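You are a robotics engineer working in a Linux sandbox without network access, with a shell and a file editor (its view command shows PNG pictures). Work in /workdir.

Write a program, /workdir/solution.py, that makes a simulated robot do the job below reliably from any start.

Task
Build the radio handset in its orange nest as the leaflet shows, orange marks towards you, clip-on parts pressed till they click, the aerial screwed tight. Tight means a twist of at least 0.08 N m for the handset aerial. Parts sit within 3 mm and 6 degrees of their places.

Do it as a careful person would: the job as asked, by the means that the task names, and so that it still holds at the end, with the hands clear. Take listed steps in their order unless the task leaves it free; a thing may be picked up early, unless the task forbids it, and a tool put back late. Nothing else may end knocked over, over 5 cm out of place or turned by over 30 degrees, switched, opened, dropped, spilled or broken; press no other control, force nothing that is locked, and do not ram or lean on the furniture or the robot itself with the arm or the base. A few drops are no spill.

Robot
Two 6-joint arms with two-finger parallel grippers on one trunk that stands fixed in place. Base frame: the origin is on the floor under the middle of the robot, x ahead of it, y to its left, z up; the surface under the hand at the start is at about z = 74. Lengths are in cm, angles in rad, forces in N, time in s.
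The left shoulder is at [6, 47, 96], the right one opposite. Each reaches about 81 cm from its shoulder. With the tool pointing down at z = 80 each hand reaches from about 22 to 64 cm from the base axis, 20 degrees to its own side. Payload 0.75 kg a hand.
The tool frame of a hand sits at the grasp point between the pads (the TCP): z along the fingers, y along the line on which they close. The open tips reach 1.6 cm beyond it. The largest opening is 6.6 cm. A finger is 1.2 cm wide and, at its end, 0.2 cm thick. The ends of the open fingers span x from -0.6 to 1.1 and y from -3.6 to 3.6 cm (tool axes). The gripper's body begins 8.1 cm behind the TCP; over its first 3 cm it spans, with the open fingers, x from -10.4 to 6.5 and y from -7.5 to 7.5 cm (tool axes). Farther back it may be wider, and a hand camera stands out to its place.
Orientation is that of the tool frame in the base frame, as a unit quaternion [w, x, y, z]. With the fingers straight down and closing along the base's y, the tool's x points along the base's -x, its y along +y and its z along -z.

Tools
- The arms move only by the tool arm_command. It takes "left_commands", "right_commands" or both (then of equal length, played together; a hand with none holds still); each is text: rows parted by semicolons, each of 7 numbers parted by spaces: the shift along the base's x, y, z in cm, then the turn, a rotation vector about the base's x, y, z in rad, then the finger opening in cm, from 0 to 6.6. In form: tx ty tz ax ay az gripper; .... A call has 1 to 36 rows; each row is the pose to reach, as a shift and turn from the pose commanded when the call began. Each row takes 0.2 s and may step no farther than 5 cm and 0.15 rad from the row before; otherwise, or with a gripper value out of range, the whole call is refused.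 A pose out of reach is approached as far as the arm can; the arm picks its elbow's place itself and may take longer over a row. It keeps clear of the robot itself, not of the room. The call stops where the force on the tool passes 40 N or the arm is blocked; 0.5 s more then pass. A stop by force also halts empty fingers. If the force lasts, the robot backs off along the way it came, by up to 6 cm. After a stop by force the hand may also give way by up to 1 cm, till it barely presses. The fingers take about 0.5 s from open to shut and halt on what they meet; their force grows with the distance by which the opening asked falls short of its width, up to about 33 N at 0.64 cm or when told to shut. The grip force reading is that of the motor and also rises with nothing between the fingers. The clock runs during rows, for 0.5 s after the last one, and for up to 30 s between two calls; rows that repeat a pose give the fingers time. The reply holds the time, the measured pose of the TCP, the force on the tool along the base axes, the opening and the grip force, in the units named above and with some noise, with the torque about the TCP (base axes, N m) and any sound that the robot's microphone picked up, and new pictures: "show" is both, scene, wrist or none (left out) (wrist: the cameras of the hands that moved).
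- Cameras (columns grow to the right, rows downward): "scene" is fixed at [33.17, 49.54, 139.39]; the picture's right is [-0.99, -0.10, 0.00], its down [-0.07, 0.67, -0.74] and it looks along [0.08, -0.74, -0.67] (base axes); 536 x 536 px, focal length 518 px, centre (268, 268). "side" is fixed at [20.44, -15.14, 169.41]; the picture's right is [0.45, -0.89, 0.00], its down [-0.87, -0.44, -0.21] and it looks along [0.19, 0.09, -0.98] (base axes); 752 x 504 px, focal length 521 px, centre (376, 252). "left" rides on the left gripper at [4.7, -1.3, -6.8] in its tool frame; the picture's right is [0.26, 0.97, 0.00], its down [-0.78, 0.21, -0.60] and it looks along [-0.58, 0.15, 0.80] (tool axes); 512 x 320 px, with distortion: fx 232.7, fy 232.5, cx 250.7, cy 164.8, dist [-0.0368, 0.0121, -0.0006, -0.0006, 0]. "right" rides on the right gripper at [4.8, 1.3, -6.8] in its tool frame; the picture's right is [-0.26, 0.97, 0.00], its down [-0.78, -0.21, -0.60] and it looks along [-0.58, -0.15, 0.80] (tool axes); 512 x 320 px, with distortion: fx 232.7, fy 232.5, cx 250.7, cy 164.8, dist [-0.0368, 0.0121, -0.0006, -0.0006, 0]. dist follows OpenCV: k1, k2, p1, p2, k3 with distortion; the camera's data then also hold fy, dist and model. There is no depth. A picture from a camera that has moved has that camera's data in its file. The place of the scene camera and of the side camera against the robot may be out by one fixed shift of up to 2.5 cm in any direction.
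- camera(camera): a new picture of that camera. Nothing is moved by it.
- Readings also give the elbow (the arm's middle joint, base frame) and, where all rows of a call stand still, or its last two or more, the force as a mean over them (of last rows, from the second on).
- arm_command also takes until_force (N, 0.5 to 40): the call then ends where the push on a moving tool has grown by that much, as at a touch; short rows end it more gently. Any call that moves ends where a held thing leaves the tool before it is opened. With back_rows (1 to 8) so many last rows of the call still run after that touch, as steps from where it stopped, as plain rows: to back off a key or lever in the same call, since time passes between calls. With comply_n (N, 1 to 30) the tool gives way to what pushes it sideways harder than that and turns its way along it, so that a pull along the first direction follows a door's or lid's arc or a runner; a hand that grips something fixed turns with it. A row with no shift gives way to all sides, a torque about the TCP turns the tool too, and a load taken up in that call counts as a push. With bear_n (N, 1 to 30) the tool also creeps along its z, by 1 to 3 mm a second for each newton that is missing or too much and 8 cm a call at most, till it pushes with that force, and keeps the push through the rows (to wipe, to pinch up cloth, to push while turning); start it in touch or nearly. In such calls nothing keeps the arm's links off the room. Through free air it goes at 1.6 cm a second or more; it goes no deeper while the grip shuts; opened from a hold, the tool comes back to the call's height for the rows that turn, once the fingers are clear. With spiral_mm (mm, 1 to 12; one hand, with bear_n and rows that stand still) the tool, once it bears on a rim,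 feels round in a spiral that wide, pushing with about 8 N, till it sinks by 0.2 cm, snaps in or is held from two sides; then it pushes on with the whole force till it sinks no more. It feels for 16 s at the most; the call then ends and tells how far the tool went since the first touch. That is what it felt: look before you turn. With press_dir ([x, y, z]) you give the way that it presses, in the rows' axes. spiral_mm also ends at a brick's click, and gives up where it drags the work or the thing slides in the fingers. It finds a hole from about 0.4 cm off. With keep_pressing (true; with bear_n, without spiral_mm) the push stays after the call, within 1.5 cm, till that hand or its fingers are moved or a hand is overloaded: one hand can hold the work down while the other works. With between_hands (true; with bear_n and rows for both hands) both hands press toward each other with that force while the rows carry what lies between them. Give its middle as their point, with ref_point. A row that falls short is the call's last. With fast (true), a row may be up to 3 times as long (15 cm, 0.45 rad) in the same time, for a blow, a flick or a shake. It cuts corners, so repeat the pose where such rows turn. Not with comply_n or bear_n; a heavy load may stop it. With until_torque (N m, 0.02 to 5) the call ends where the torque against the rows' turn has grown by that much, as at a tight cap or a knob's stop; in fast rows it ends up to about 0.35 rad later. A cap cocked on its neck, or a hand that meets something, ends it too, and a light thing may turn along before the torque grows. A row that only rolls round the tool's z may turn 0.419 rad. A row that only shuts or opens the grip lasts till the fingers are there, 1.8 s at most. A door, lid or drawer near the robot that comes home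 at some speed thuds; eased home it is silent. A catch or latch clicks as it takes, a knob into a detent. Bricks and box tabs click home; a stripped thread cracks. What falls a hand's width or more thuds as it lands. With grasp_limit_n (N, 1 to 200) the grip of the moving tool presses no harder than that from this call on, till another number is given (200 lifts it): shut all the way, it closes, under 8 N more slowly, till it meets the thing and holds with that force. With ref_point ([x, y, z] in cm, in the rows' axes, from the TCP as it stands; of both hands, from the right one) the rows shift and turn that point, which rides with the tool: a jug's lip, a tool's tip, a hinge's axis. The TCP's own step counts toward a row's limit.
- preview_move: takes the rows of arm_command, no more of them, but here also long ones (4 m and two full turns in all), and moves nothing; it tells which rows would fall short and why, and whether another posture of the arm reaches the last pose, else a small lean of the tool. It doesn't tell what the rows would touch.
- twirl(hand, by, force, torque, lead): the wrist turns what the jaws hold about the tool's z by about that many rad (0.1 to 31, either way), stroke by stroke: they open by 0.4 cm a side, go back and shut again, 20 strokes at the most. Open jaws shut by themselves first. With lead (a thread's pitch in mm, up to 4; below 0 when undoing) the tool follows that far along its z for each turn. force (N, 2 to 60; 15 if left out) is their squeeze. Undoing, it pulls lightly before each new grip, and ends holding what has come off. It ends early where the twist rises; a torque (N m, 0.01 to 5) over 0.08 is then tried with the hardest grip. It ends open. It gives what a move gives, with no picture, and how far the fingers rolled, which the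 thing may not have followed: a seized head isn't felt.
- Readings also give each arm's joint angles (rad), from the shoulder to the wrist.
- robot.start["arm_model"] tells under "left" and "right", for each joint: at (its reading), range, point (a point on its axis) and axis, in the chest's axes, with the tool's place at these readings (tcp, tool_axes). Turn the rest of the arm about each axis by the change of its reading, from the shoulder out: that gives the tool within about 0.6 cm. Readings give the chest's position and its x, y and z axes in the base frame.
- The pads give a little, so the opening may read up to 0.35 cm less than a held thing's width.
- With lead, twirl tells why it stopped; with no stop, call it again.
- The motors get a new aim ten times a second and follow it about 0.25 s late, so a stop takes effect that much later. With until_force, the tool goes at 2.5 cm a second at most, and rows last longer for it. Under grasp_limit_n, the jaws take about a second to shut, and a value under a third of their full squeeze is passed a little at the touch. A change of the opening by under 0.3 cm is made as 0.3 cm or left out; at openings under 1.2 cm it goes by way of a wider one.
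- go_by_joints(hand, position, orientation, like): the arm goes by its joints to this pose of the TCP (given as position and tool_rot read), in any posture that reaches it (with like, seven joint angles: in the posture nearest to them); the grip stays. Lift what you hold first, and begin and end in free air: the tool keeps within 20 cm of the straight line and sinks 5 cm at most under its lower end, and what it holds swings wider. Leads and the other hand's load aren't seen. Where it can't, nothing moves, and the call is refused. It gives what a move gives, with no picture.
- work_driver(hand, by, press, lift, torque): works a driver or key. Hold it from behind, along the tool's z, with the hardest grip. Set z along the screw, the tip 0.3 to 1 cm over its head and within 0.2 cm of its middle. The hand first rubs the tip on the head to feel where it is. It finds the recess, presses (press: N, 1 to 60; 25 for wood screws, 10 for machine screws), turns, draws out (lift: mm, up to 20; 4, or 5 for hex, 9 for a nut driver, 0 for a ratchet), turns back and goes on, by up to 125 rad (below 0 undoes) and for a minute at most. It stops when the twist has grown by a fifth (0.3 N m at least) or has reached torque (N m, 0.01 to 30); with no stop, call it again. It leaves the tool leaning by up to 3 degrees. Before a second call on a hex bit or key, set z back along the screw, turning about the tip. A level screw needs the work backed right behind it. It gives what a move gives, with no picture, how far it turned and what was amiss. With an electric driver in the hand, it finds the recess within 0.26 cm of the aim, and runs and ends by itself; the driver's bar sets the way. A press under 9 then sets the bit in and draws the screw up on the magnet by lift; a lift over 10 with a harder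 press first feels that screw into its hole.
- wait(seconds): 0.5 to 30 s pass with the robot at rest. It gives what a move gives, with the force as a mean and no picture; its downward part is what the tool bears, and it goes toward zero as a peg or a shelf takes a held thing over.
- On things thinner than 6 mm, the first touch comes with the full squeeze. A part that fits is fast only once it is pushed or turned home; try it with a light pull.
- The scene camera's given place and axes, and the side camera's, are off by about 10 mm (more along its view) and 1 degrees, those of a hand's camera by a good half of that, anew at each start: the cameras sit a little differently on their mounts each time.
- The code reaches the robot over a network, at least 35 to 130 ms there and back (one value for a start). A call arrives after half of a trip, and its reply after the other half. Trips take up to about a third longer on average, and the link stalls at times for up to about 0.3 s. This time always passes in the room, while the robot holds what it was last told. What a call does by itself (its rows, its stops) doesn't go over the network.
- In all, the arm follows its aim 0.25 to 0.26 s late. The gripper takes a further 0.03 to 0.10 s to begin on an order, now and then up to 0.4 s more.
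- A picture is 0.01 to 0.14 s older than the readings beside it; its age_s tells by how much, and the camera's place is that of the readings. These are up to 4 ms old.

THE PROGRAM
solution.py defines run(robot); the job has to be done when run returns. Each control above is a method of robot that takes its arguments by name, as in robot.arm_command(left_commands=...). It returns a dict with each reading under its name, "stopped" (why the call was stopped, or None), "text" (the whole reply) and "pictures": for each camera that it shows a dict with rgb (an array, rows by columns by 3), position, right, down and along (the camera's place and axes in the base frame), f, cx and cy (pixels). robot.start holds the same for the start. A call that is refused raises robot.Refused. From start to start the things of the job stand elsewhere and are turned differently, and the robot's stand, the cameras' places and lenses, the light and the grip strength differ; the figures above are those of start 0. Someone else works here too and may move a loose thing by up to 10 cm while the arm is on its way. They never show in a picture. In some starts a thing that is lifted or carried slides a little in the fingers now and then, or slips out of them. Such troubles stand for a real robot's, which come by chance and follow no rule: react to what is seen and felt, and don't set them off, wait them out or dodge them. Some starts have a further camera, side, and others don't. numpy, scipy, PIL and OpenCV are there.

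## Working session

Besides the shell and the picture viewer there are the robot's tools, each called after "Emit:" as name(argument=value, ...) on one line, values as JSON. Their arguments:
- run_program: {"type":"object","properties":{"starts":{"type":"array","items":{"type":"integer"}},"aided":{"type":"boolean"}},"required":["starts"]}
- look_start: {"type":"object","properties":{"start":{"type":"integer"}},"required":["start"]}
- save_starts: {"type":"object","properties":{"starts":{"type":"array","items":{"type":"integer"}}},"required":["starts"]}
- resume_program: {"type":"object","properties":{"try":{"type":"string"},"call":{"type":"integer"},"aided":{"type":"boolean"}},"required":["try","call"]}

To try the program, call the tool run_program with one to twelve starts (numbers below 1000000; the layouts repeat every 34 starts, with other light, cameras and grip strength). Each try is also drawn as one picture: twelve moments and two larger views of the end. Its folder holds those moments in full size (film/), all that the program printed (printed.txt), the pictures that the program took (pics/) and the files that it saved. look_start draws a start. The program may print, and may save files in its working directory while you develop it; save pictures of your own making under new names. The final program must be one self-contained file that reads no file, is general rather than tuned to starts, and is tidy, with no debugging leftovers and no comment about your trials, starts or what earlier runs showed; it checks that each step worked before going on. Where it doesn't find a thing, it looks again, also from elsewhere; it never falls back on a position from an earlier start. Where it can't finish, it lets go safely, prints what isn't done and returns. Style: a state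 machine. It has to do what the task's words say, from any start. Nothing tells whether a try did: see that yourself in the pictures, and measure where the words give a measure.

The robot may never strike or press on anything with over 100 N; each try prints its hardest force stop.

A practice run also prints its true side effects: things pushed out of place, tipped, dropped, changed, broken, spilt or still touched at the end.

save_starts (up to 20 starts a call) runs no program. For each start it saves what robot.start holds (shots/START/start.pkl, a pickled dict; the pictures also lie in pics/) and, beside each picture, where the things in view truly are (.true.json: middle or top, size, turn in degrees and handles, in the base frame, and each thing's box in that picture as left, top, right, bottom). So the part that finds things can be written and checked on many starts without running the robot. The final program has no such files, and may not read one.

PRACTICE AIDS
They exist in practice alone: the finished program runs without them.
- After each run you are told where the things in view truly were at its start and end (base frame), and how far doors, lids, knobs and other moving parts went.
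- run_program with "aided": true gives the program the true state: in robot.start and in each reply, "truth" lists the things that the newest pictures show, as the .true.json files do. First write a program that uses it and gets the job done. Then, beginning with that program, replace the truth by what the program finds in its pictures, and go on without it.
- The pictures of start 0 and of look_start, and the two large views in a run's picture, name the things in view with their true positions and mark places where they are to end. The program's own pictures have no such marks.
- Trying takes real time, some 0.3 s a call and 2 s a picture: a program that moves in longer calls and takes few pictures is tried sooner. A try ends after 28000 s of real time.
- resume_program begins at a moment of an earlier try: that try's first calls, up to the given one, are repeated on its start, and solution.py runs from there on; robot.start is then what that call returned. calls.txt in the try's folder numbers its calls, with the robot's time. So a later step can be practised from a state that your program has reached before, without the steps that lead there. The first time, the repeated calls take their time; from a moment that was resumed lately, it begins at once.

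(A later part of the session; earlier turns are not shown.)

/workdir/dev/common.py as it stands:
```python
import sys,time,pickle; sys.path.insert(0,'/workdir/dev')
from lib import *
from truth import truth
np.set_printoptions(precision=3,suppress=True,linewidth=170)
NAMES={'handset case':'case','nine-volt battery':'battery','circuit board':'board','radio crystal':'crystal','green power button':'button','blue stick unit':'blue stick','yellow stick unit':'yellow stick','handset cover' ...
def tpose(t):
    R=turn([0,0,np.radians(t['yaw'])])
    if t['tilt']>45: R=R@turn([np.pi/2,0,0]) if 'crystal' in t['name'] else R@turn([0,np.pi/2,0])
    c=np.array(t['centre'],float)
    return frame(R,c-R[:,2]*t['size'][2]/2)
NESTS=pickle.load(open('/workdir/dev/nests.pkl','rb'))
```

```bash
cd /workdir; cat dev/harness.py dev/sub.py dev/sm.py
```

```text
import sys,os; sys.path.insert(0,'/workdir/dev')
from common import *
import lib,traceback,builtins
def _note(*w):
    with open('notes.txt','a') as f: print(*w,file=f)
lib.note=note=_note
lib.print=lambda *w:(_note('>>',*w),builtins.print(*w) if 'fitted.' not in w[0] else None)
class Tap:
    def __init__(s,robot,n=0,start=None): s._r=robot;s.n=n;s.start=start or robot.start;s.Refused=robot.Refused;s.truth={};s.t=0;s.grab(robot.start)
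    def grab(s,r):
        s.t=r.get('t',s.t)
        for t in r.get('truth') or []:
            if t['name'] in NAMES: s.truth[NAMES[t['name']]]=t
    def __getattr__(s,k):
        f=getattr(s._r,k)
        def g(**a):
            try: r=f(**a)
            except s.Refused as e: s.n+=1;note('   REFUSED',e);raise
            s.n+=1;s.grab(r)
            with open('replies.txt','a') as f_: print('#',s.n,k,{x:y for x,y in a.items() if 'commands' not in x},'\n'+'\n'.join(l for l in r['text'].split('\n') if not l.startswith(('chest','truth')))[:1500],file=f_)
            with open('bat.txt','a') as f_:
                tr={NAMES.get(t['name']):t for t in r.get('truth') or []}
                if 'case' in tr: print(s.n,round(s.t,1),k[:4],*[(*tr[n]['centre'],tr[n]['yaw'],tr[n]['tilt']) for n in('case','battery') if n in tr],file=f_)
            if r.get('stopped'): note('   STOP',r['stopped'][:90])
            if r.get('heard'): note('   HEARD',r['heard'])
            return r
        return g
SHAPES={'nest':nest_shape(),**{p.name:p.shape for p in kit()}}
def save(job,step,tag):
    ids={id(b.shape):b.name for b in job.scene.named.values()};ids[id(job.robot)]='robot';ids.update({id(h.arm.reply):'reply' for h in job.worker.hands.values()})
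    class P(pickle.Pickler):
        def persistent_id(s,o): return ids.get(id(o))
    with open(f'ck_{tag}.pkl','wb') as f: P(f).dump((job,step.name,job.robot.truth))
def load(path,robot):
    class U(pickle.Unpickler):
        def persistent_load(s,k): return robot if k=='robot' else robot._r.start if k=='reply' else SHAPES[k]
    job,step,tr=U(open(path,'rb')).load()
    for p in [Body('nest',SHAPES['nest'],2,(UPRIGHT,)),*kit()]:
        b=job.scene.named[p.name]
        for k,v in p.__dict__.items():
            if k in('seat','entry','holds','slack','faint','clear_share') or k not in b.__dict__: b.__dict__[k]=v
    job.__dict__.setdefault('recoveries',0);job.__dict__.setdefault('tight',False);job.__dict__.setdefault('undone_clip',False);job.__dict__.setdefault('dead_ends',0);job.__dict__.setdefault('failed_picks',0);job.scene.nest.fitted=True;job.__dict__.setdefault('unclipped',[]);[(h.arm.__dict__.setdefault('popped',False),h.__dict__.setdefault('load_shares',[])) for h in job.worker.hands.values()]
    robot.truth={**tr,**robot.truth};return job,Step[step]
TAP=[None]
_take=Scene.take_in
def take_in(self,view,only=None):
    pri={b.name:view.sees(b) for b in self.others(view,None)}
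    m=_take(self,view,only)
    if TAP[0]:
        pickle.dump(dict(joints=view.joints,side=view.hand.side,mount=view.hand.calibration.mount,width=view.width,cam=view.pose,prior=pri,post={b.name:view.sees(b) for b in self.others(view,None)},merits={b.name:x for b,x in m.items()},held=view.hand.load and view.hand.load.name,meta=view.meta),open('v%03d.pkl'%view.call,'wb'))
        note('   [v%03d]'%view.call)
    return m
Scene.take_in=take_in
_init=HandView.__init__
def init(self,picture,hand,width): _init(self,picture,hand,width);self.meta={k:v for k,v in picture.items() if k!='rgb'};self.call=TAP[0].n if TAP[0] else 0
HandView.__init__=init
def versus(job):
    out=[]
    for p in job.scene.parts:
        t=job.robot.truth.get(p.name)
        if t and p.known: out.append('%s %s'%(p.name,(p.middle-t['centre']).round(1)))
        else: out.append(p.name+' ?')
    note('   vs truth',' '.join(out))
def play(robot,run=None,call=0,until=None,step=None):
    if run:
        src=f'/workdir/runs/{run}';robot=Tap(robot,call,pickle.load(open(src+'/start.pkl','rb')));job,at=load(f'{src}/ck_{call}.pkl',robot)
    else:
        robot=Tap(robot);job,at=Job(robot),Step.SURVEY
    step=Step[step] if step else at
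    pickle.dump(robot.start,open('start.pkl','wb'));TAP[0]=robot
    while step is not Step.DONE:
        if step.name!='CHOOSE': note('==',step.name,job.part.name if job.part else '','call',robot.n,'t',round(robot.t),'cpu',round(time.process_time()))
        if step.name not in('PLAN','VERIFY'): save(job,step,robot.n)
        if until and until(job,step): break
        before=step
        try: step=job.advance(step)
        except Exception: note(traceback.format_exc());builtins.print('CRASH',traceback.format_exc()[-200:]);return
        if before.name=='SURVEY': versus(job)
        if before.name=='VERIFY' and (t:=robot.truth.get(job.part.name)): note('   truth',t['centre'],t['yaw'],t['tilt'])
def sub(p,*pairs):
    p='/workdir/src/'+p if not p.startswith('/') else p
    s=open(p).read()
    for a,b in pairs:
        assert s.count(a)==1,(p,a,s.count(a))
        s=s.replace(a,b)
    open(p,'w').write(s)
def cut(p,a,b,new=''):
    p='/workdir/src/'+p if not p.startswith('/') else p
    s=open(p).read();assert s.count(a)==1,(a,s.count(a));i=s.index(a);j=s.index(b,i+1) if b else len(s)
    open(p,'w').write(s[:i]+new+s[j:])
# sm.py RUN... : one short line per part
import sys,re,glob
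for a in sys.argv[1:]:
  for d in sorted(glob.glob(f'/workdir/runs/{a}*')):
    t=open(d+'/notes.txt').read();S={};order=[];cur=None;flags=[]
    for l in t.split('\n'):
        m=re.match(r'== (\w+) (.*?) ?call (\d+) t (\d+) cpu (\d+)',l)
        if m:
            st,cur,c,T,cpu=m.groups();s=S.setdefault(cur,dict(p=0,k=0,x=''))
            if st=='PICK': s['p']+=1
            if st in('TURN_OVER','PRESS','SEARCH'): s['x']+=st[0]
        elif l.startswith('   peck'): s['k']+=1
        elif l.startswith('   stroke'): s['s']=l.split()[2]
        elif l.startswith('   truth'):
            v=[float(x) for x in re.findall(r'-?[\d.]+',l)]
            if cur=='case': o=v
            exp={'case':(0,0,75.4),'battery':(0,0,75.8),'board':(0,0,76.6),'crystal':(1.1,0,77.7),'button':(-1.3,-1.1,78.3),'blue stick':(0,4.2,78.6),'yellow stick':(0,-4.2,78.6),'cover':(0,0,77.8),'aerial':(1.5,0,83.5),'lens':(-1.4,1.3,79.7),'blue cap':(0,4.2,80.3),'yellow cap':(0,-4.2,80.3)}[cur]
            try: e=[v[0]-o[0]-exp[0],v[1]-o[1]-exp[1],v[2]-exp[2]]
            except NameError: e=[0,0,v[2]-exp[2]]
            if max(map(abs,e[:2]))>.21 or abs(e[2])>.11 or v[4]>2 or cur in('case','battery','board','cover') and abs(v[3]+90)>3: s['x']+=' !!%s yaw %g tilt %g'%([round(x,1) for x in e],v[3],v[4])
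        elif l.startswith('>>') and 'fitted.' not in l or 'STOP' in l and 'torque grew' not in l or 'Traceback' in l or 'REFUSED' in l: flags.append('c%s %s'%(c,re.sub(r'\s+',' ',l).replace('>> ','').replace('Setback in ','')[:75]))
    print(d.split('/')[-1],'t',T,'cpu',cpu,' '.join('%s:%d/%d%s%s'%(''.join(x[:2] for x in n.split()),s['p'],s['k'],s['x'],'@'+s['s'] if 's' in s else '') for n,s in S.items() if n))
    for f in flags[:12]: print('    ',f)
```

```bash
cd /workdir/dev; cat wid.py; python3 wid.py 2>&1 | tail -30; grep -n "crystal" -A14 ../runs/058_start120/notes.txt | sed -n 1,110p | cut -c1-170
```

```text
import glob,re,collections
import numpy as np
rows=collections.defaultdict(list)
for d in sorted(glob.glob('/workdir/runs/0[4-9]*')):
    try: notes=open(d+'/notes.txt').read();rep=open(d+'/replies.txt').read()
    except: continue
    calls={}
    for b in rep.split('\n# ')[1:]:
        n=int(b.split()[0]);calls[n]={k:float(v) for k,v in re.findall(r'(left|right)_width: (\S+)',b)}
        calls[n]['F']={k:float(v) for k,v in re.findall(r'(left|right)_wrist_force: \[\S+, \S+, (\S+)\]',b)}
        calls[n]['G']={k:float(v) for k,v in re.findall(r'(left|right)_gripper_force: (\S+)',b)}
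        calls[n]['h']='heard' in b
    st=[(m.group(1),m.group(2),int(m.group(3))) for m in re.finditer(r'== (\w+) (.*) call (\d+)',notes)]
    for (s,p,a),(s2,_,b) in zip(st,st[1:]):
        if s!='INSERT' or a not in calls: continue
        side=max(calls[a]['G'],key=lambda k:calls[a]['G'][k]*(calls[a][k]>0.3))
        ws=[(calls[n][side],calls[n]['F'][side],calls[n]['h']) for n in range(a+1,b+1) if n in calls and side in calls[n] and calls[n]['G'][side]>25]
        if not ws: continue
        w=np.array(ws);base=np.median(w[:3,0]);dev=w[:,0]-base
        rows[p].append((dev.max(),dev[-1],w[dev.argmax(),1],w[:,2].any(),d[-12:],s2))
for p,v in rows.items():
    v.sort(reverse=True);print(p,len(v),[(round(float(a),2),round(float(b),2),int(c),bool(h),d,s) for a,b,c,h,d,s in v[:5] if a>0.015])
case 29 [(0.04, 0.0, 3, False, '/040_start87', 'RELEASE')]
battery 29 []
board 28 []
crystal 68 [(0.06, 0.06, 32, False, '058_start120', 'TURN_OVER'), (0.04, 0.04, 20, False, '049_start103', 'TURN_OVER'), (0.02, 0.02, 19, False, '/044_start76', 'TURN_OVER'), (0.02, 0.02, 4, False, '049_start130', 'TURN_OVER'), (0.02, 0.0, 28, False, '/044_start88', 'TURN_OVER')]
button 28 []
blue stick 26 [(0.04, 0.04, 20, True, '049_start107', 'RELEASE'), (0.02, 0.02, 29, False, '/044_start76', 'RELEASE'), (0.02, 0.02, 20, True, '053_start111', 'RELEASE')]
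yellow stick 25 []
cover 25 [(0.03, 0.0, 2, True, '049_start107', 'RELEASE')]
aerial 34 []
lens 24 [(0.04, 0.04, 8, True, '053_start109', 'RELEASE')]
blue cap 24 []
yellow cap 25 []
41:   find crystal 0.76 0.69 [ 31.4 -24.2  74.8]
42:   vs truth case [ 0.6 -0.1  0.2] battery [ 0.6 -0.2  0.3] board [ 0.5 -0.1  0.2] crystal [ 0.4 -0.2  0.3] button [ 0.7 -0.1  0.3] blue stick [ 0.6 -0.1  0.3] yellow s
43-== LOCATE case call 22 t 93 cpu 52
44-   [v023]
45-   see nest:0.72 case:0.80 board:0.79 blue stick:0.65 button:0.71 | [ 0.   -0.    0.01 -0.01 -0.16 -0.02]
46-   inspect case 0.8 0.66 0.22 [ 0.01  0.    0.01 -0.03 -0.2  -0.1 ]
47-== PLAN case call 23 t 127 cpu 55
48-   plan case [('right', 1.1, 15)]
49-== PICK case call 23 t 127 cpu 65
50-   [v025]
51-   see case:0.79 | [-0.    0.    0.    0.    0.02 -0.01]
52-   miss [ 0.1  -0.07 -0.03]
53-   width 5.71 of 5.8 miss [0.1  0.13 0.04] 33.3
54-   [v029]
55-   see case:0.74 | [-0.    0.01  0.   -0.1  -0.01  0.07]
56-== INSERT case call 29 t 160 cpu 67
--
130:== LOCATE crystal call 70 t 273 cpu 95
131-   [v072]
132:   see nest:0.88 blue cap:0.98 yellow stick:0.92 crystal:0.89 | [-0.   -0.   -0.   -0.06 -0.    0.23]
133:   inspect crystal 0.89 0.74 0.74 [-0.01  1.56  0.02 -0.75 -0.04  0.94]
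134-   [v073]
135:   see blue cap:0.97 yellow stick:0.90 crystal:0.81 | [ 0.   -0.01  0.   -0.01 -0.    0.03]
136:   inspect crystal 0.81 0.68 0.68 [ 0.02 -1.58  0.    0.62 -0.07  0.85]
137:== PLAN crystal call 73 t 288 cpu 99
138:   plan crystal [('right', 9.5, 53)]
139:== PICK crystal call 73 t 288 cpu 100
140-   [v074]
141:   see blue cap:0.98 crystal:0.36 | [ 0.  0.  0.  0. -0. -0.]
142-   miss [ 0.    0.03 -0.03]
143-   width 1.29 of 1.3 miss [-0.01  0.03 -0.05] 33.6
144-   [v079]
145:   see blue cap:0.97 crystal:0.72 | [ 0.    0.    0.06  0.01 -0.04 -0.07]
146:== PLAN crystal call 79 t 303 cpu 101
147:   plan crystal [('right', 9.7, 53)]
148:== PICK crystal call 79 t 303 cpu 101
149-   [v080]
150:   see nest:0.85 yellow stick:0.87 board:0.50 blue cap:0.94 case:0.71 aerial:0.74 crystal:0.77 | [-0.   -0.   -0.   -0.02 -0.   -0.  ]
151-   miss [-0.05 -0.03 -0.06]
152-   width 1.19 of 1.3 miss [-0.05 -0.04 -0.07] 33.0
153-   [v084]
154:   see yellow stick:0.92 nest:0.77 cover:0.76 crystal:0.58 | [-0.   -0.    0.    0.   -0.    0.01]
155:== INSERT crystal call 84 t 313 cpu 103
156-   vantage [0.  0.  0.2]
157-   [v085]
158:   see nest:0.94 board:0.83 cover:0.86 blue stick:0.78 yellow cap:0.95 crystal:0.58 | [-0.01 -0.    0.    0.    0.01 -0.01]
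159-   peck [0. 0.] [-0.02 -0.03  0.25] [ 0.03 -0.05  0.18] [1.2 2.  8.5] False 1.19
160-   press 16 [ 0.05 -0.05  0.14] [ 0.4  0.  15.5] False
161-   press 22 [ 0.06 -0.06 -0.03] [ 3.3  4.1 19.4] False
162-   press 28 [ 0.07 -0.08 -0.07] [-1.  -3.6 28.7] False
163-   press 33 [ 0.07 -0.11 -0.2 ] [ 1.2  0.3 32.3] False
164:== TURN_OVER crystal call 91 t 330 cpu 105
165-   [v092]
166:   see cover:0.85 yellow cap:0.93 blue stick:0.88 board:0.18 crystal:0.71 nest:0.16 | [-0.08 -0.   -0.   -0.01  0.03  0.01]
167-   [v093]
168:   see nest:0.74 blue cap:0.89 board:0.07 crystal:0.55 case:0.01 | [-0.    0.   -0.    0.   -0.02 -0.03]
169-   miss [0.55 0.43 1.22]
170-   [v097]
171:   see nest:0.60 blue cap:0.98 button:0.66 crystal:0.57 board:0.05 case:0.00 | [-0.   -0.02  0.    0.24  0.01  0.02]
172:== LOCATE crystal call 97 t 346 cpu 112
173-   [v098]
174:   see blue cap:0.98 crystal:0.66 | [ 0.    0.11 -0.   -0.03  0.01 -0.08]
175:   inspect crystal 0.66 0.59 0.59 [ 0.   -2.95 -0.    0.09  0.22  1.24]
176-   [v099]
177:   see nest:0.87 blue cap:0.99 aerial:0.86 crystal:0.77 | [-0.    0.05  0.    0.02 -0.    0.1 ]
178:   inspect crystal 0.77 0.61 0.61 [-0.01 -2.94 -0.01  0.17 -0.2   1.34]
179:== PLAN crystal call 99 t 356 cpu 115
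180:   plan crystal [('right', 7.1, 45)]
181:== PICK crystal call 99 t 356 cpu 115
182-   [v101]
183:   see nest:0.84 yellow stick:0.81 blue cap:0.97 yellow cap:0.92 case:0.07 board:0.07 crystal:0.60 cover:0.60 | [-0.   -0.01  0.   -0.06 -0.   -0.03]
184-   miss [-0.12 -0.05 -0.11]
185-   width 1.19 of 1.3 miss [-0.12 -0.19 -0.12] 32.9
186-   [v105]
187:   see nest:0.74 blue cap:0.95 yellow cap:0.94 yellow stick:0.96 crystal:0.89 case:0.35 board:0.23 | [-0.   -0.    0.    0.   -0.11  0.02]
188:== INSERT crystal call 105 t 375 cpu 120
189-   vantage [0.  0.  0.2]
190-   [v106]
191:   see nest:0.95 cover:0.86 blue stick:0.77 case:0.06 yellow cap:0.97 crystal:0.94 board:0.13 | [ 0.01  0.   -0.   -0.    0.02  0.  ]
192-   peck [0. 0.] [0.03 0.01 0.22] [-0.42 -0.45 -0.93] [1.2 2.5 2.4] False 1.19
193-   peck [0. 0.] [ 0.08 -0.02  0.32] [-0.36 -0.49 -0.8 ] [2.2 0.9 3.3] False 1.19
194-   peck [0. 0.] [-0.01 -0.16  0.25] [-0.58 -0.46 -0.85] [0.4 1.2 2.5] False 1.19
195-   peck [0. 0.] [ 0.01 -0.06  0.25] [-0.48 -0.49 -0.9 ] [1.1 1.4 1.1] False 1.19
196-   peck [0. 0.] [0.09 0.16 0.39] [-0.4  -0.24 -0.74] [0.9 1.8 3.7] False 1.19
197-   peck [0. 0.] [-0.15 -0.06  0.14] [-0.52 -0.48 -1.03] [1.2 0.6 1.7] False 1.19
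198-   peck [0. 0.] [-0.08  0.04  0.28] [-0.58 -0.46 -0.97] [2.3 3.5 3. ] False 1.19
199-   vantage [0.  0.  0.2]
200-   [v121]
201:   see nest:0.80 cover:0.80 blue stick:0.77 yellow cap:0.99 crystal:0.84 board:0.13 case:0.05 | [ 0.  0. -0. -0.  0.  0.]
202-   peck [0. 0.] [-0.02 -0.11  0.16] [-0.49 -0.61 -1.06] [0.9 2.8 2.3] False 1.19
203-   peck [0. 0.] [ 0.02 -0.09  0.15] [-0.52 -0.54 -1.13] [0.2 0.6 2.3] False 1.19
204-   peck [0. 0.] [ 0.03 -0.06  0.3 ] [-0.52 -0.45 -0.89] [0.6 2.9 1.5] False 1.19
205-   peck [0. 0.] [-0.05 -0.07  0.16] [-0.51 -0.62 -1.08] [1.  1.6 2.1] False 1.19
206-   peck [0. 0.] [0.03 0.07 0.21] [-0.51 -0.37 -1.15] [-0.5 -1.4  2.5] False 1.19
207-   peck [0. 0.] [-0.03 -0.05  0.13] [-0.59 -0.57 -1.21] [1.5 2.4 1. ] False 1.19
208-   peck [0. 0.] [0.02 0.07 0.27] [-0.57 -0.39 -1.08] [1.2 2.6 1.8] False 1.19
209-   peck [0. 0.] [-0.06  0.11  0.19] [-0.46 -0.33 -1.03] [1.2 2.5 3.1] False 1.19
210-   peck [0. 0.] [ 0.01 -0.05  0.18] [-0.42 -0.57 -1.03] [1.6 2.3 2.4] False 1.19
211-   peck [0. 0.] [ 0.03 -0.    0.27] [-0.36 -0.44 -0.98] [1.8 2.  3. ] False 1.19
212-   peck [0. 0.] [0.04 0.13 0.31] [-0.46 -0.28 -0.87] [1.1 2.5 3.3] False 1.19
213-   peck [0. 0.] [-0.04 -0.1   0.22] [-0.59 -0.52 -0.92] [0.8 2.2 2.5] False 1.19
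214-   peck [0. 0.] [0.04 0.13 0.27] [-0.45 -0.31 -0.94] [1.8 1.4 2.1] False 1.19
215-   peck [0. 0.] [-0.1  -0.12  0.18] [-0.64 -0.58 -0.99] [0.4 2.9 1.8] False 1.19
216:>> Setback in INSERT: the crystal does not go in
217:== RECOVER crystal call 149 t 461 cpu 124
218-   [v151]
219:   see nest:0.79 blue cap:0.96 crystal:0.95 case:0.00 board:0.00 | [ 0.01 -0.    0.    0.   -0.01  0.04]
220-   miss [-0.09 -0.07 -0.15]
221-   [v155]
222:   see nest:0.68 blue cap:0.97 yellow cap:0.95 crystal:0.52 case:0.03 board:0.03 | [ 0.    0.   -0.01 -0.04 -0.01  0.01]
```

```bash
cd /workdir; cat src/20_parts.py src/60_scene.py
```

```text
# ---------------------------------------------------------------- the kit
# A part's own axes: x to the user's right, -y towards the user, z up from its underside.

NEST_TOP, CASE_FLOOR, CASE_TOP, BOARD_TOP, COVER_TOP, SHAFT_TOP = 0.5, 0.32, 1.1, 1.18, 3.18, 2.6
STICK_X, STUD, LENS_PIN, BUTTON_PIN, SOCKET = 4.2, (0, 1.5), (-1.3, -1.4), (1.1, -1.3), (0, 1.1)
UPRIGHT, ON_SIDE, ON_EDGE, UPSIDE_DOWN = np.eye(3), turn(np.pi / 2 * X), turn(np.pi / 2 * Y), turn(np.pi * X)
ROUND, THREAD = 24, 6 * np.pi
FULL_SQUEEZE = 200.0


def nest_shape():
    shape = Shape().box((-9.15, 9.15), (-4.35, 4.35), (0, NEST_TOP), 'orange')
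    fence = (NEST_TOP, NEST_TOP + 0.27)
    for i in (-1, 1):
        shape.box((i * 7.05, i * 7.44), (-3.35, 3.35), fence, 'plain', 0.6)
        for j in (-1, 1):
            shape.box((i * 4.56, i * 7.05), (j * 2.95, j * 3.35), fence, 'plain', 0.6)
            shape.disc(i * 8.51, j * 3.7, NEST_TOP, 0.28, 'screw')
    return shape.dot('orange', Z, *product((-8, 0, 8), (-2, 2), [NEST_TOP]))


def marked(shape, half, low, high):
    outline = [(-half, -2.91, low), (half, -2.91, low), (half, -2.91, high), (-half, -2.91, high)]
    return shape.patch(outline, -Y, 'orange').dot('orange', -Y, *product((-1, 0, 1), [-2.91], [(low + high) / 2]))


def case_shape():
    floor, top = CASE_FLOOR, CASE_TOP
    shape = Shape().outline((-7, 7), (-2.9, 2.9), (0, top), 'dark').box((-4.72, 4.72), (-2.9, 2.9), (0, floor), None)
    shape.box((-4.72, 4.72), (-2.63, 2.63), (floor, top), 'plain', hollow=True)
    shape.rim(0, 0, 2.45, 1.34, 0.22, (floor, floor + 0.27), 'plain', 0.6)
    for k in (-1, 1):
        shape.box((k * 4.72, k * 7), (-2.9, 2.9), (0, top), None).box((-4.72, 4.72), (k * 2.63, k * 2.9), (floor, top), None)
        shape.box((k * 6.5, k * 6.66), (-2.56, 2.56), (top, top + 0.34), 'plain')
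        shape.lathe(k * 5.62, 1.1, [(0.29, top), (0.29, top + 0.33)], 'light')
        shape.dot('light', Z, (k * 5.62, 1.1, top + 0.33)).dot('dark', Z, (k * 5.62, -1.1, top), (k * 3.7, 0, floor))
    return marked(shape.dot('dark', Y, *product((-1, 0, 1), [2.9], [0.7])), 2.02, 0.38, 1.06)


def battery_shape():
    shape = Shape().box((-2.34, 2.06), (-1.25, 1.25), (0.07, 1.66), 'orange', 0.5)
    terminals = Shape().lathe(-0.85, 0.62, [(0.35, 2.03), (0.35, 2.4)], 'plain').lathe(-0.85, -0.62, [(0.27, 2.03), (0.27, 2.4)], 'plain')
    shape.add(terminals, frame(ON_EDGE)).dot('orange', Z, *product((-2, 1.7), (-0.9, 0.9), [1.67]))
    return shape.dot('orange', -X, *product([-2.4], (-0.62, 0.62), [0.85])).dot('orange', -Z, (0, 0, 0.03)).dot(
        'orange', Y, (0, 1.27, 0.85)).dot('orange', -Y, (0, -1.27, 0.85))


def board_shape():
    top = BOARD_TOP
    shape = Shape().box((-6.4, 6.4), (-2.3, 2.3), (top - 0.16, top), 'green')
    for k, paint in ((-1, 'blue'), (1, 'yellow')):
        shape.rim(k * STICK_X, 0, 1.365, 1.365, 0.195, (top, top + 0.29), paint)
        shape.box((k * 4.84, k * 6.4), (-2.25, 2.25), (0, top - 0.16), 'plain')
        shape.dot(paint, Z, *product((k * STICK_X - 1.45, k * STICK_X + 1.45), (-1.45, 1.45), [top + 0.27]))
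    shape.rim(*SOCKET, 0.675, 0.42, 0.22, (top, top + 0.33), 'dark')
    shape.lathe(*BUTTON_PIN, [(0.3, top), (0.3, top + 0.28)], 'dark')
    return shape.dot('green', Z, *product((-STICK_X, -1.8, 1.8, STICK_X), (-0.5, 0.5), [top]))


def crystal_shape():
    """A mirror-like can with rounded edges: only the flats that face the eye stand out, the broad ones soonest."""
    shape, outer, flat = Shape().box((-0.63, 0.63), (-0.38, 0.38), (0.02, 1.38), None), (0.65, 0.4, 0.7), (0.57, 0.32, 0.595)
    for axis, side in product(range(3), (-1, 1)):
        normal, u, v = side * np.eye(3)[axis], *(np.eye(3)[k] * flat[k] for k in (axis - 1, axis - 2))
        shape.patch(0.7 * Z + outer[axis] * normal + [u + v, u - v, -u - v, v - u], normal, 'plain', 0.2 if axis == 1 else 0.4)
    return shape


def stick_shape(paint):
    shape = Shape().box((-1.29, 1.29), (-1.29, 1.29), (0, 1.26), paint, 0.6).lathe(0, 0, [(0.93, 1.26), (0.5, 1.94)], 'dark', 0.5)
    shape.lathe(0, 0, [(0.46, 1.94), (0.46, SHAFT_TOP)], 'plain', 0.5).lathe(0, 0, [(0.3, SHAFT_TOP), (0.3, 3.06)], 'plain', 0.5)
    for out in (X, Y, -X, -Y):
        shape.dot(paint, out, 1.3 * out + 0.6 * Z).dot('dark', unit(out + 0.5 * Z), 0.73 * out + 1.6 * Z)
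    return shape.dot(paint, -Z, (0, 0, 0))


def cover_shape():
    top = COVER_TOP
    shape = Shape().box((-7, 7), (-2.9, 2.9), (0, top), 'plain')
    for x, y, radius in ((-STICK_X, 0, 1.075), (STICK_X, 0, 1.075), (*BUTTON_PIN, 0.7)):
        shape.disc(x, y, top, radius, 'dark').dot('dark', Z, (x, y, top))
    shape.lathe(*LENS_PIN, [(0.29, top), (0.29, top + 0.3)], 'dark').lathe(*STUD, [(0.2, top), (0.2, top + 0.8)], 'plain')
    shape.dot('light', Z, (-1.1, 1.3, top), (1.3, 1.4, top), (-6.2, 0, top), (6.2, 0, top))
    return marked(shape, 1.78, 0.04, 0.66)


def knob_shape(profile, paint, bore):
    radius, height = profile[0][0], profile[-1][1]
    shape = Shape().lathe(0, 0, profile, paint, 0).disc(0, 0, 0, bore, 'dark', -Z)
    for out in (X, Y, -X, -Y):
        shape.dot(paint, out, radius * out + 0.4 * height * Z)
        shape.dot(paint, Z, 0.1 * out + height * Z)
    return shape


def aerial_shape():
    shape = Shape().lathe(0, 0, [(0.97, 0), (0.97, 1.92), (0.28, 2.62)], 'dark', 0)
    shape.lathe(0, 0, [(0.28, 2.62), (0.28, 8.14)], 'dark', 0).lathe(0, 0, [(0.39, 8.14), (0.39, 8.85)], 'dark', 0)
    for out in (X, Y, -X, -Y):
        shape.dot('dark', out, 0.95 * out + Z, 0.28 * out + 5 * Z, 0.37 * out + 8.5 * Z)
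    return shape.dot('dark', Z, 8.95 * Z)


@dataclass
class Hold:
    """Two opposite faces to pinch: the axis that joins them, the box between them, and points to pinch at.

    A hold that is not firm only serves to shift the part; one with yaws may be turned so about the upright through it.
    """
    axis: int
    spans: tuple
    points: list
    cost: float = 0.0
    squeeze: float = FULL_SQUEEZE
    firm: bool = True
    yaws: tuple = (0.0,)


class Body:
    """A rigid thing that looks alike in so many turns, with its pose on its carrier: the floor (None), the nest or a hand."""

    def __init__(self, name, shape, symmetry, rests):
        self.name, self.shape, self.symmetry, self.rests = name, shape, symmetry, rests
        self.carrier = self.local = None
        self.fitted = False
        self.faint = self.ends_alike = name == 'crystal'
        self.clear_share = 0.7 if self.faint else 0.58

    @property
    def known(self):
        return self.local is not None

    @property
    def pose(self):
        return self.local if self.carrier is None else self.carrier.pose @ self.local

    @property
    def middle(self):
        return apply(self.pose, self.shape.centre)

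    def correct(self, step):
        if self.known:
            self.local = nudge(self.local, step)

    def about_middle(self, rotation):
        return frame(rotation, self.shape.centre - rotation @ self.shape.centre)

    def turns(self, count=None):
        """The changes of pose that make no difference, as far as is known."""
        turns = [frame(turn(angle * Z)) for angle in np.linspace(0, 2 * np.pi, count or self.symmetry, endpoint=False)]
        return np.array(turns + [self.about_middle(UPSIDE_DOWN) @ pose for pose in turns if self.ends_alike])

    def looks(self):
        """The changes of pose that a camera cannot tell."""
        if self.name == 'crystal':
            return np.array([self.about_middle(turn(k * np.pi / 2 * Y) @ side) for k in range(4) for side in (UPRIGHT, UPSIDE_DOWN)])
        return self.turns(360 if self.symmetry == ROUND else None)

    def nearest(self, pose, like, by_looks=False):
        """Of the poses that are the same as this one, that which is turned least from like."""
        poses = pose @ (self.looks() if by_looks or self.symmetry == ROUND else self.turns())
        return poses[np.einsum('nij,ij->n', poses[:, :3, :3], like[:3, :3]).argmax()]

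    def alike(self, pose, other):
        step = gap(self.nearest(pose, other, by_looks=True), other)
        return np.linalg.norm(step[:3]) < 0.2 and np.linalg.norm(step[3:]) < 0.8

    def resting(self, rotation, place):
        """The pose with this rotation in which the thing stands on a point."""
        offset = rotation @ self.shape.centre
        offset[2] = (self.shape.hull @ rotation[2]).min()
        return frame(rotation, place - offset)


class Part(Body):
    """A part of the kit. It meets its host from entry above its seat on; its joint is loose, a clip or a thread.

    A part with slack can slide so far from its seat along its own x.
    """

    def __init__(self, name, shape, host, seat, entry, symmetry, rests, holds, joint='clip', slack=0.0):
        super().__init__(name, shape, symmetry, rests)
        self.host, self.seat, self.entry, self.holds, self.joint, self.slack = host, seat, entry, holds, joint, slack
        self.last_seen, self.merit, self.turned, self.mishaps = None, 0.0, 0.0, []
        self.sure = self.doubted = self.caught = False


def kit():
    """The parts in the leaflet's order."""
    ledge = NEST_TOP + CASE_TOP
    deck, roof = ledge + BOARD_TOP, ledge + COVER_TOP
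    tumbling = (UPRIGHT, ON_SIDE, UPSIDE_DOWN)

    def along(xs, z):
        return [(x, 0, z) for x in xs]

    def round_hold(radius, low, high, x=0.0, y=0.0, **more):
        return Hold(1, ((x - 0.25, x + 0.25), (y - radius, y + radius), (low, high)),
                    [(x, y, z) for z in np.linspace(low, high, int((high - low) / 0.35) + 2)[1:-1]], **more)

    def end_hold(half, length):
        return Hold(2, ((-half, half), (-half, half), (0, length)), along((0,), length / 2), 4.0, firm=False)

    def stick(paint, x):
        return Part(f'{paint} stick', stick_shape(paint), 'board', shift(x, 0, deck), 0.4, 4, (ON_SIDE, UPRIGHT),
                    [Hold(1, ((-1.3, 1.3), (-1.3, 1.3), (0, 1.25)), along((0,), 0.6) + along((-0.5, 0, 0.5), 0.9)),
                     end_hold(0.3, 3.06)])

    def cap(paint, x):
        return Part(f'{paint} cap', knob_shape([(0.88, 0), (0.88, 1.13), (0.76, 1.36)], paint, 0.35), f'{paint} stick',
                    shift(x, 0, deck + SHAFT_TOP), 0.46, ROUND, tumbling, [round_hold(0.9, 0, 1.2), end_hold(0.55, 1.36)])

    return [
        Part('case', case_shape(), 'nest', shift(0, 0, NEST_TOP), 0.3, 1, (UPRIGHT,),
             [Hold(1, ((-7, 7), (-2.9, 2.9), (0, CASE_TOP)), along((-3, -1.5, 0, 1.5, 3), 0.6))], 'loose'),
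        Part('battery', battery_shape(), 'case', shift(-0.05, 0, NEST_TOP + CASE_FLOOR + 0.05), 0.3, 1, (UPRIGHT, ON_SIDE),
             [Hold(1, ((-2.4, 2.0), (-1.3, 1.3), (0.1, 1.6)), along((-1, 0, 1), 0.9)),
              Hold(0, ((-2.4, 2.4), (-1.0, 1.0), (0.5, 1.2)), along((0,), 0.85), 3.0, firm=False),
              Hold(2, ((-2.4, 2.0), (-1.2, 1.2), (0, 1.7)), along((0,), 0.85), 1.0)], 'loose', 0.4),
        Part('board', board_shape(), 'case', shift(0, 0, ledge), 0.4, 1, (UPRIGHT,),
             [Hold(1, ((-6.4, 6.4), (-2.3, 2.3), (0.85, 1.4)), along((-3, -1.5, 0, 1.5, 3), 1.13))]),
        Part('crystal', crystal_shape(), 'board', shift(*SOCKET, deck), 0.4, 2, (ON_SIDE, UPRIGHT),
             [Hold(0, ((-0.65, 0.65), (-0.4, 0.4), (0, 1.4)), along((0,), 0.7) + along((0,), 1.0)),
              Hold(1, ((-0.65, 0.65), (-0.4, 0.4), (0, 1.4)), along((0,), 0.7) + along((0,), 1.0)),
              Hold(2, ((-0.65, 0.65), (-0.4, 0.4), (0, 1.4)), along((0,), 0.7))]),
        Part('button', knob_shape([(0.585, 0), (0.585, 2.26), (0.43, 2.48)], 'green', 0.38), 'board', shift(*BUTTON_PIN, deck),
             0.4, ROUND, (ON_SIDE, UPRIGHT, UPSIDE_DOWN), [round_hold(0.6, 0, 2.2), end_hold(0.35, 2.48)]),
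        stick('blue', -STICK_X), stick('yellow', STICK_X),
        Part('cover', cover_shape(), 'board', shift(0, 0, ledge), 0.4, 1, (UPRIGHT,),
             [Hold(1, ((-7, 7), (-2.9, 2.9), (0, COVER_TOP)), along((-5, -3, -1.5, 0, 1.5, 3, 5), 2.0), squeeze=11.0),
              round_hold(0.2, COVER_TOP, COVER_TOP + 0.8, *STUD, cost=5.0, firm=False, yaws=np.radians(range(0, 180, 30)))]),
        Part('aerial', aerial_shape(), 'cover', shift(*STUD, roof), 0.8, ROUND, (UPRIGHT, ON_SIDE),
             [round_hold(0.95, 0, 1.95), round_hold(0.28, 3.2, 5.0, cost=3.0, firm=False)], 'thread'),
        Part('lens', knob_shape([(0.585, 0), (0.585, 0.85), (0.48, 1.13), (0.2, 1.33)], 'red', 0.35), 'cover', shift(*LENS_PIN, roof),
             0.4, ROUND, tumbling, [round_hold(0.6, 0, 1.0), end_hold(0.3, 1.33)]),
        cap('blue', -STICK_X), cap('yellow', STICK_X)]
# ---------------------------------------------------------------- keeping track of things

TABLE = 74.0


def spreads(pose, axes, turns, shifts, about=(0, 0, 0)):
    return np.linalg.inv(firmness(pose, axes, turns, shifts, about))


def silhouette(view, shape, pose):
    return cv2.convexHull(np.round(view.project(apply(pose, shape.hull))).astype(np.int32))


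def pixel_doubt(view, shape, pose, cov):
    """By how many pixels the shape's corners may be out."""
    corners = shape.hull[::1 + len(shape.hull) // 8]
    seen = apply(pose, corners)
    moves = [view.project(apply(nudge(pose, 0.01 * step), corners)) - view.project(seen) for step in np.linalg.cholesky(cov).T]
    return 100 * np.sqrt(np.square(moves).sum(axis=(0, 2)).mean() / 2)


class Scene:
    """The nest and the parts, as the hands' cameras have shown them."""

    def __init__(self, belief):
        self.belief = belief
        self.nest, self.parts = Body('nest', nest_shape(), 2, (UPRIGHT,)), kit()
        self.nest.fitted = True
        self.named = {body.name: body for body in (self.nest, *self.parts)}

    @property
    def level(self):
        return self.nest.pose[2, 3] if self.nest.known else TABLE

    def others(self, view, body):
        return [other for other in self.named.values()
                if other is not body and other.known and other.carrier in (None, self.nest, view.hand)]

    def screens(self, view, body, pose):
        """The things that may hide some of a body at this pose in the camera's axes."""
        x, y, w, h = cv2.boundingRect(silhouette(view, body.shape, pose))
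        found = []
        for other in self.others(view, body):
            place = view.sees(other)
            a, b, c, d = cv2.boundingRect(silhouette(view, other.shape, place))
            if apply(place, other.shape.hull)[:, 2].min() > 0.5 and a < x + w and x < a + c and b < y + h and y < b + d:
                found.append((other.shape, place))
        return found

    def fit_near(self, view, body, pose, cov, screens):
        """The best match near a pose that is known this well."""
        firm, doubt = np.linalg.inv(cov), pixel_doubt(view, body.shape, pose, cov)
        starts = [pose]
        if doubt > 1.5:
            centre = apply(pose, body.shape.centre)
            along = centre @ pose[:3, :3]
            scale = np.sqrt(along @ cov[3:, 3:] @ along) / (centre @ centre)
            vague = scale * np.ptp(silhouette(view, body.shape, pose), axis=0).max() > 3
            starts += [slide_search(view, body.shape, shift(*(k * scale * centre)) @ pose, 3 * doubt + 2, screens)[1]
                       for k in ((-1.4, 0, 1.4) if vague else (0,))]
        reaches = (10, 7, 5, 3, 2, 1.5, 1.5)[np.searchsorted([-8, -5, -1.5], -doubt):]
        return max((refine(view, body.shape, start, pose, firm, screens, reaches) for start in starts), key=lambda m: m.count)

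    def match(self, view, body):
        """The best match where a body is thought to be; None if too little of it shows."""
        pose = view.sees(body)
        if apply(pose, body.shape.centre)[2] < 3:
            return None
        screens = self.screens(view, body, pose)
        if len(visible_edges(view, body.shape, pose, screens).index) < 16:
            return None
        return self.fit_near(view, body, pose, self.belief.spread(view, body), screens)

    def loosen(self, view, body, amount):
        """Allows for the body to have moved: in the fingers, on the table or, if it is fixed, as the arm's play makes it seem."""
        if body.carrier is view.hand:
            view.hand.may_have_slid(amount)
        elif body.fitted:
            self.belief.loosen(view.hand.calibration, np.diag(np.r_[[0] * 12, amount * Calibration.PLAY, [0] * 6] ** 2))
        else:
            self.belief.loosen(body, amount ** 2 * spreads(body.pose, np.eye(3), (0.002, 0.002, 0.04), (0.13, 0.13, 0.02), body.shape.centre))

    def match_freely(self, view, body, match):
        """A clearly better match that is found by doubting what is known, or else this one."""
        known = self.belief.cov.copy()
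        self.loosen(view, body, 3.0)
        freer = self.match(view, body)
        if freer.share > max(body.clear_share + 0.04, match.share + 0.15) and freer.count > 18:
            return freer
        self.belief.cov = known
        return match

    def take_in(self, view, only=None):
        """Learns from all that is near in a view, the fixed and the clearest first; gives the share of each thing's edges that showed."""
        near = [body for body in ([only] if only else self.others(view, None))
                if np.ptp(body.shape.hull, axis=0).max() > 0.065 * np.linalg.norm(body.middle - view.pose[:3, 3])]
        for body in near:
            if body.carrier is self.nest and not body.fitted:
                self.loosen(view, body, 0.2)
        matches = {body: match for body in near if (match := self.match(view, body))}
        order = sorted(matches, key=lambda body: -(1 + 2 * body.fitted) * matches[body].count * matches[body].share ** 2)
        anchored = False
        for body in order:
            match = matches[body] if body is order[0] or body.carrier is view.hand else self.match(view, body)
            if match and match.share < body.clear_share and not (body.faint or body.fitted and anchored):
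                match = self.match_freely(view, body, match)
            if not match:
                continue
            matches[body] = match
            if match.share > (0.4 if body.carrier is view.hand else body.clear_share):
                self.belief.absorb(view, body, match)
                anchored |= body.fitted
            elif match.share > 0.4 and not body.fitted:
                body.correct(gap(view.sees(body), match.pose))
        return {body: matches[body].share for body in order}

    def put(self, part, carrier, pose, cov):
        part.carrier, part.local = carrier, inverse(carrier.pose) @ pose
        self.belief.reset(part, cov)

    def lay(self, part, pose, place=0.3, yaw=0.08):
        """The part rests on the table at about this pose."""
        up = pose[2, :3]
        rotation = aligning(pose[:3, :3] @ (np.sign(up) * (np.abs(up) == np.abs(up).max())), Z) @ pose[:3, :3]
        pose = part.resting(rotation, apply(pose, part.shape.centre) * [1, 1, 0] + self.level * Z)
        self.put(part, self.nest, pose, spreads(pose, np.eye(3), (0.005, 0.005, yaw), (place, place, 0.05), part.shape.centre))

    def lose(self, part):
        if part.known:
            part.last_seen = part.middle
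        part.carrier = part.local = None
        part.fitted = part.sure = part.doubted = part.caught = False
        part.ends_alike, part.turned = part.name == 'crystal', 0.0

    def seat_of(self, part):
        """Where the part belongs, by where its host is."""
        host = self.named[part.host]
        if host is self.nest or not host.fitted:
            return self.nest.pose @ part.seat
        level = host.nearest(host.local, np.eye(4))
        return self.nest.pose @ shift(*(level[:3, 3] - host.seat[:3, 3])) @ spun(part.seat, heading(level), host.seat[:3, 3])

    @property
    def deck(self):
        """The height of the handset's top face over the table."""
        tops = (('cover', COVER_TOP), ('board', BOARD_TOP), ('case', CASE_FLOOR))
        return next((self.named[name].seat[2, 3] + top for name, top in tops if self.named[name].fitted), NEST_TOP)

    @property
    def exposed(self):
        """The fitted parts that show from above."""
        lid = max((k for k, part in enumerate(self.parts) if part.fitted and part.name in ('board', 'cover')), default=0)
        return [part for k, part in enumerate(self.parts) if part.fitted and (k >= lid or part.name == 'button')]

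    def offset(self, part):
        """By how much the part is turned and shifted from its seat."""
        return gap(part.nearest(self.seat_of(part), part.pose), part.pose)

    def relief(self, without=(), fitted=()):
        """All things but some and those in a hand, with some taken to be at their seats already."""
        lying = [body for body in self.named.values() if body.known and body.carrier in (None, self.nest)]
        things = [(body.shape, self.seat_of(body) if body in fitted else body.pose) for body in lying if body not in without]
        places = [(part.middle if part.known else part.last_seen, part) for part in self.parts]
        return Relief(self.nest.pose[:3, 3], things, [(place, np.ptp(part.shape.hull, axis=0)[:2].max() / 2 + 2)
                                                      for place, part in places if place is not None])
```

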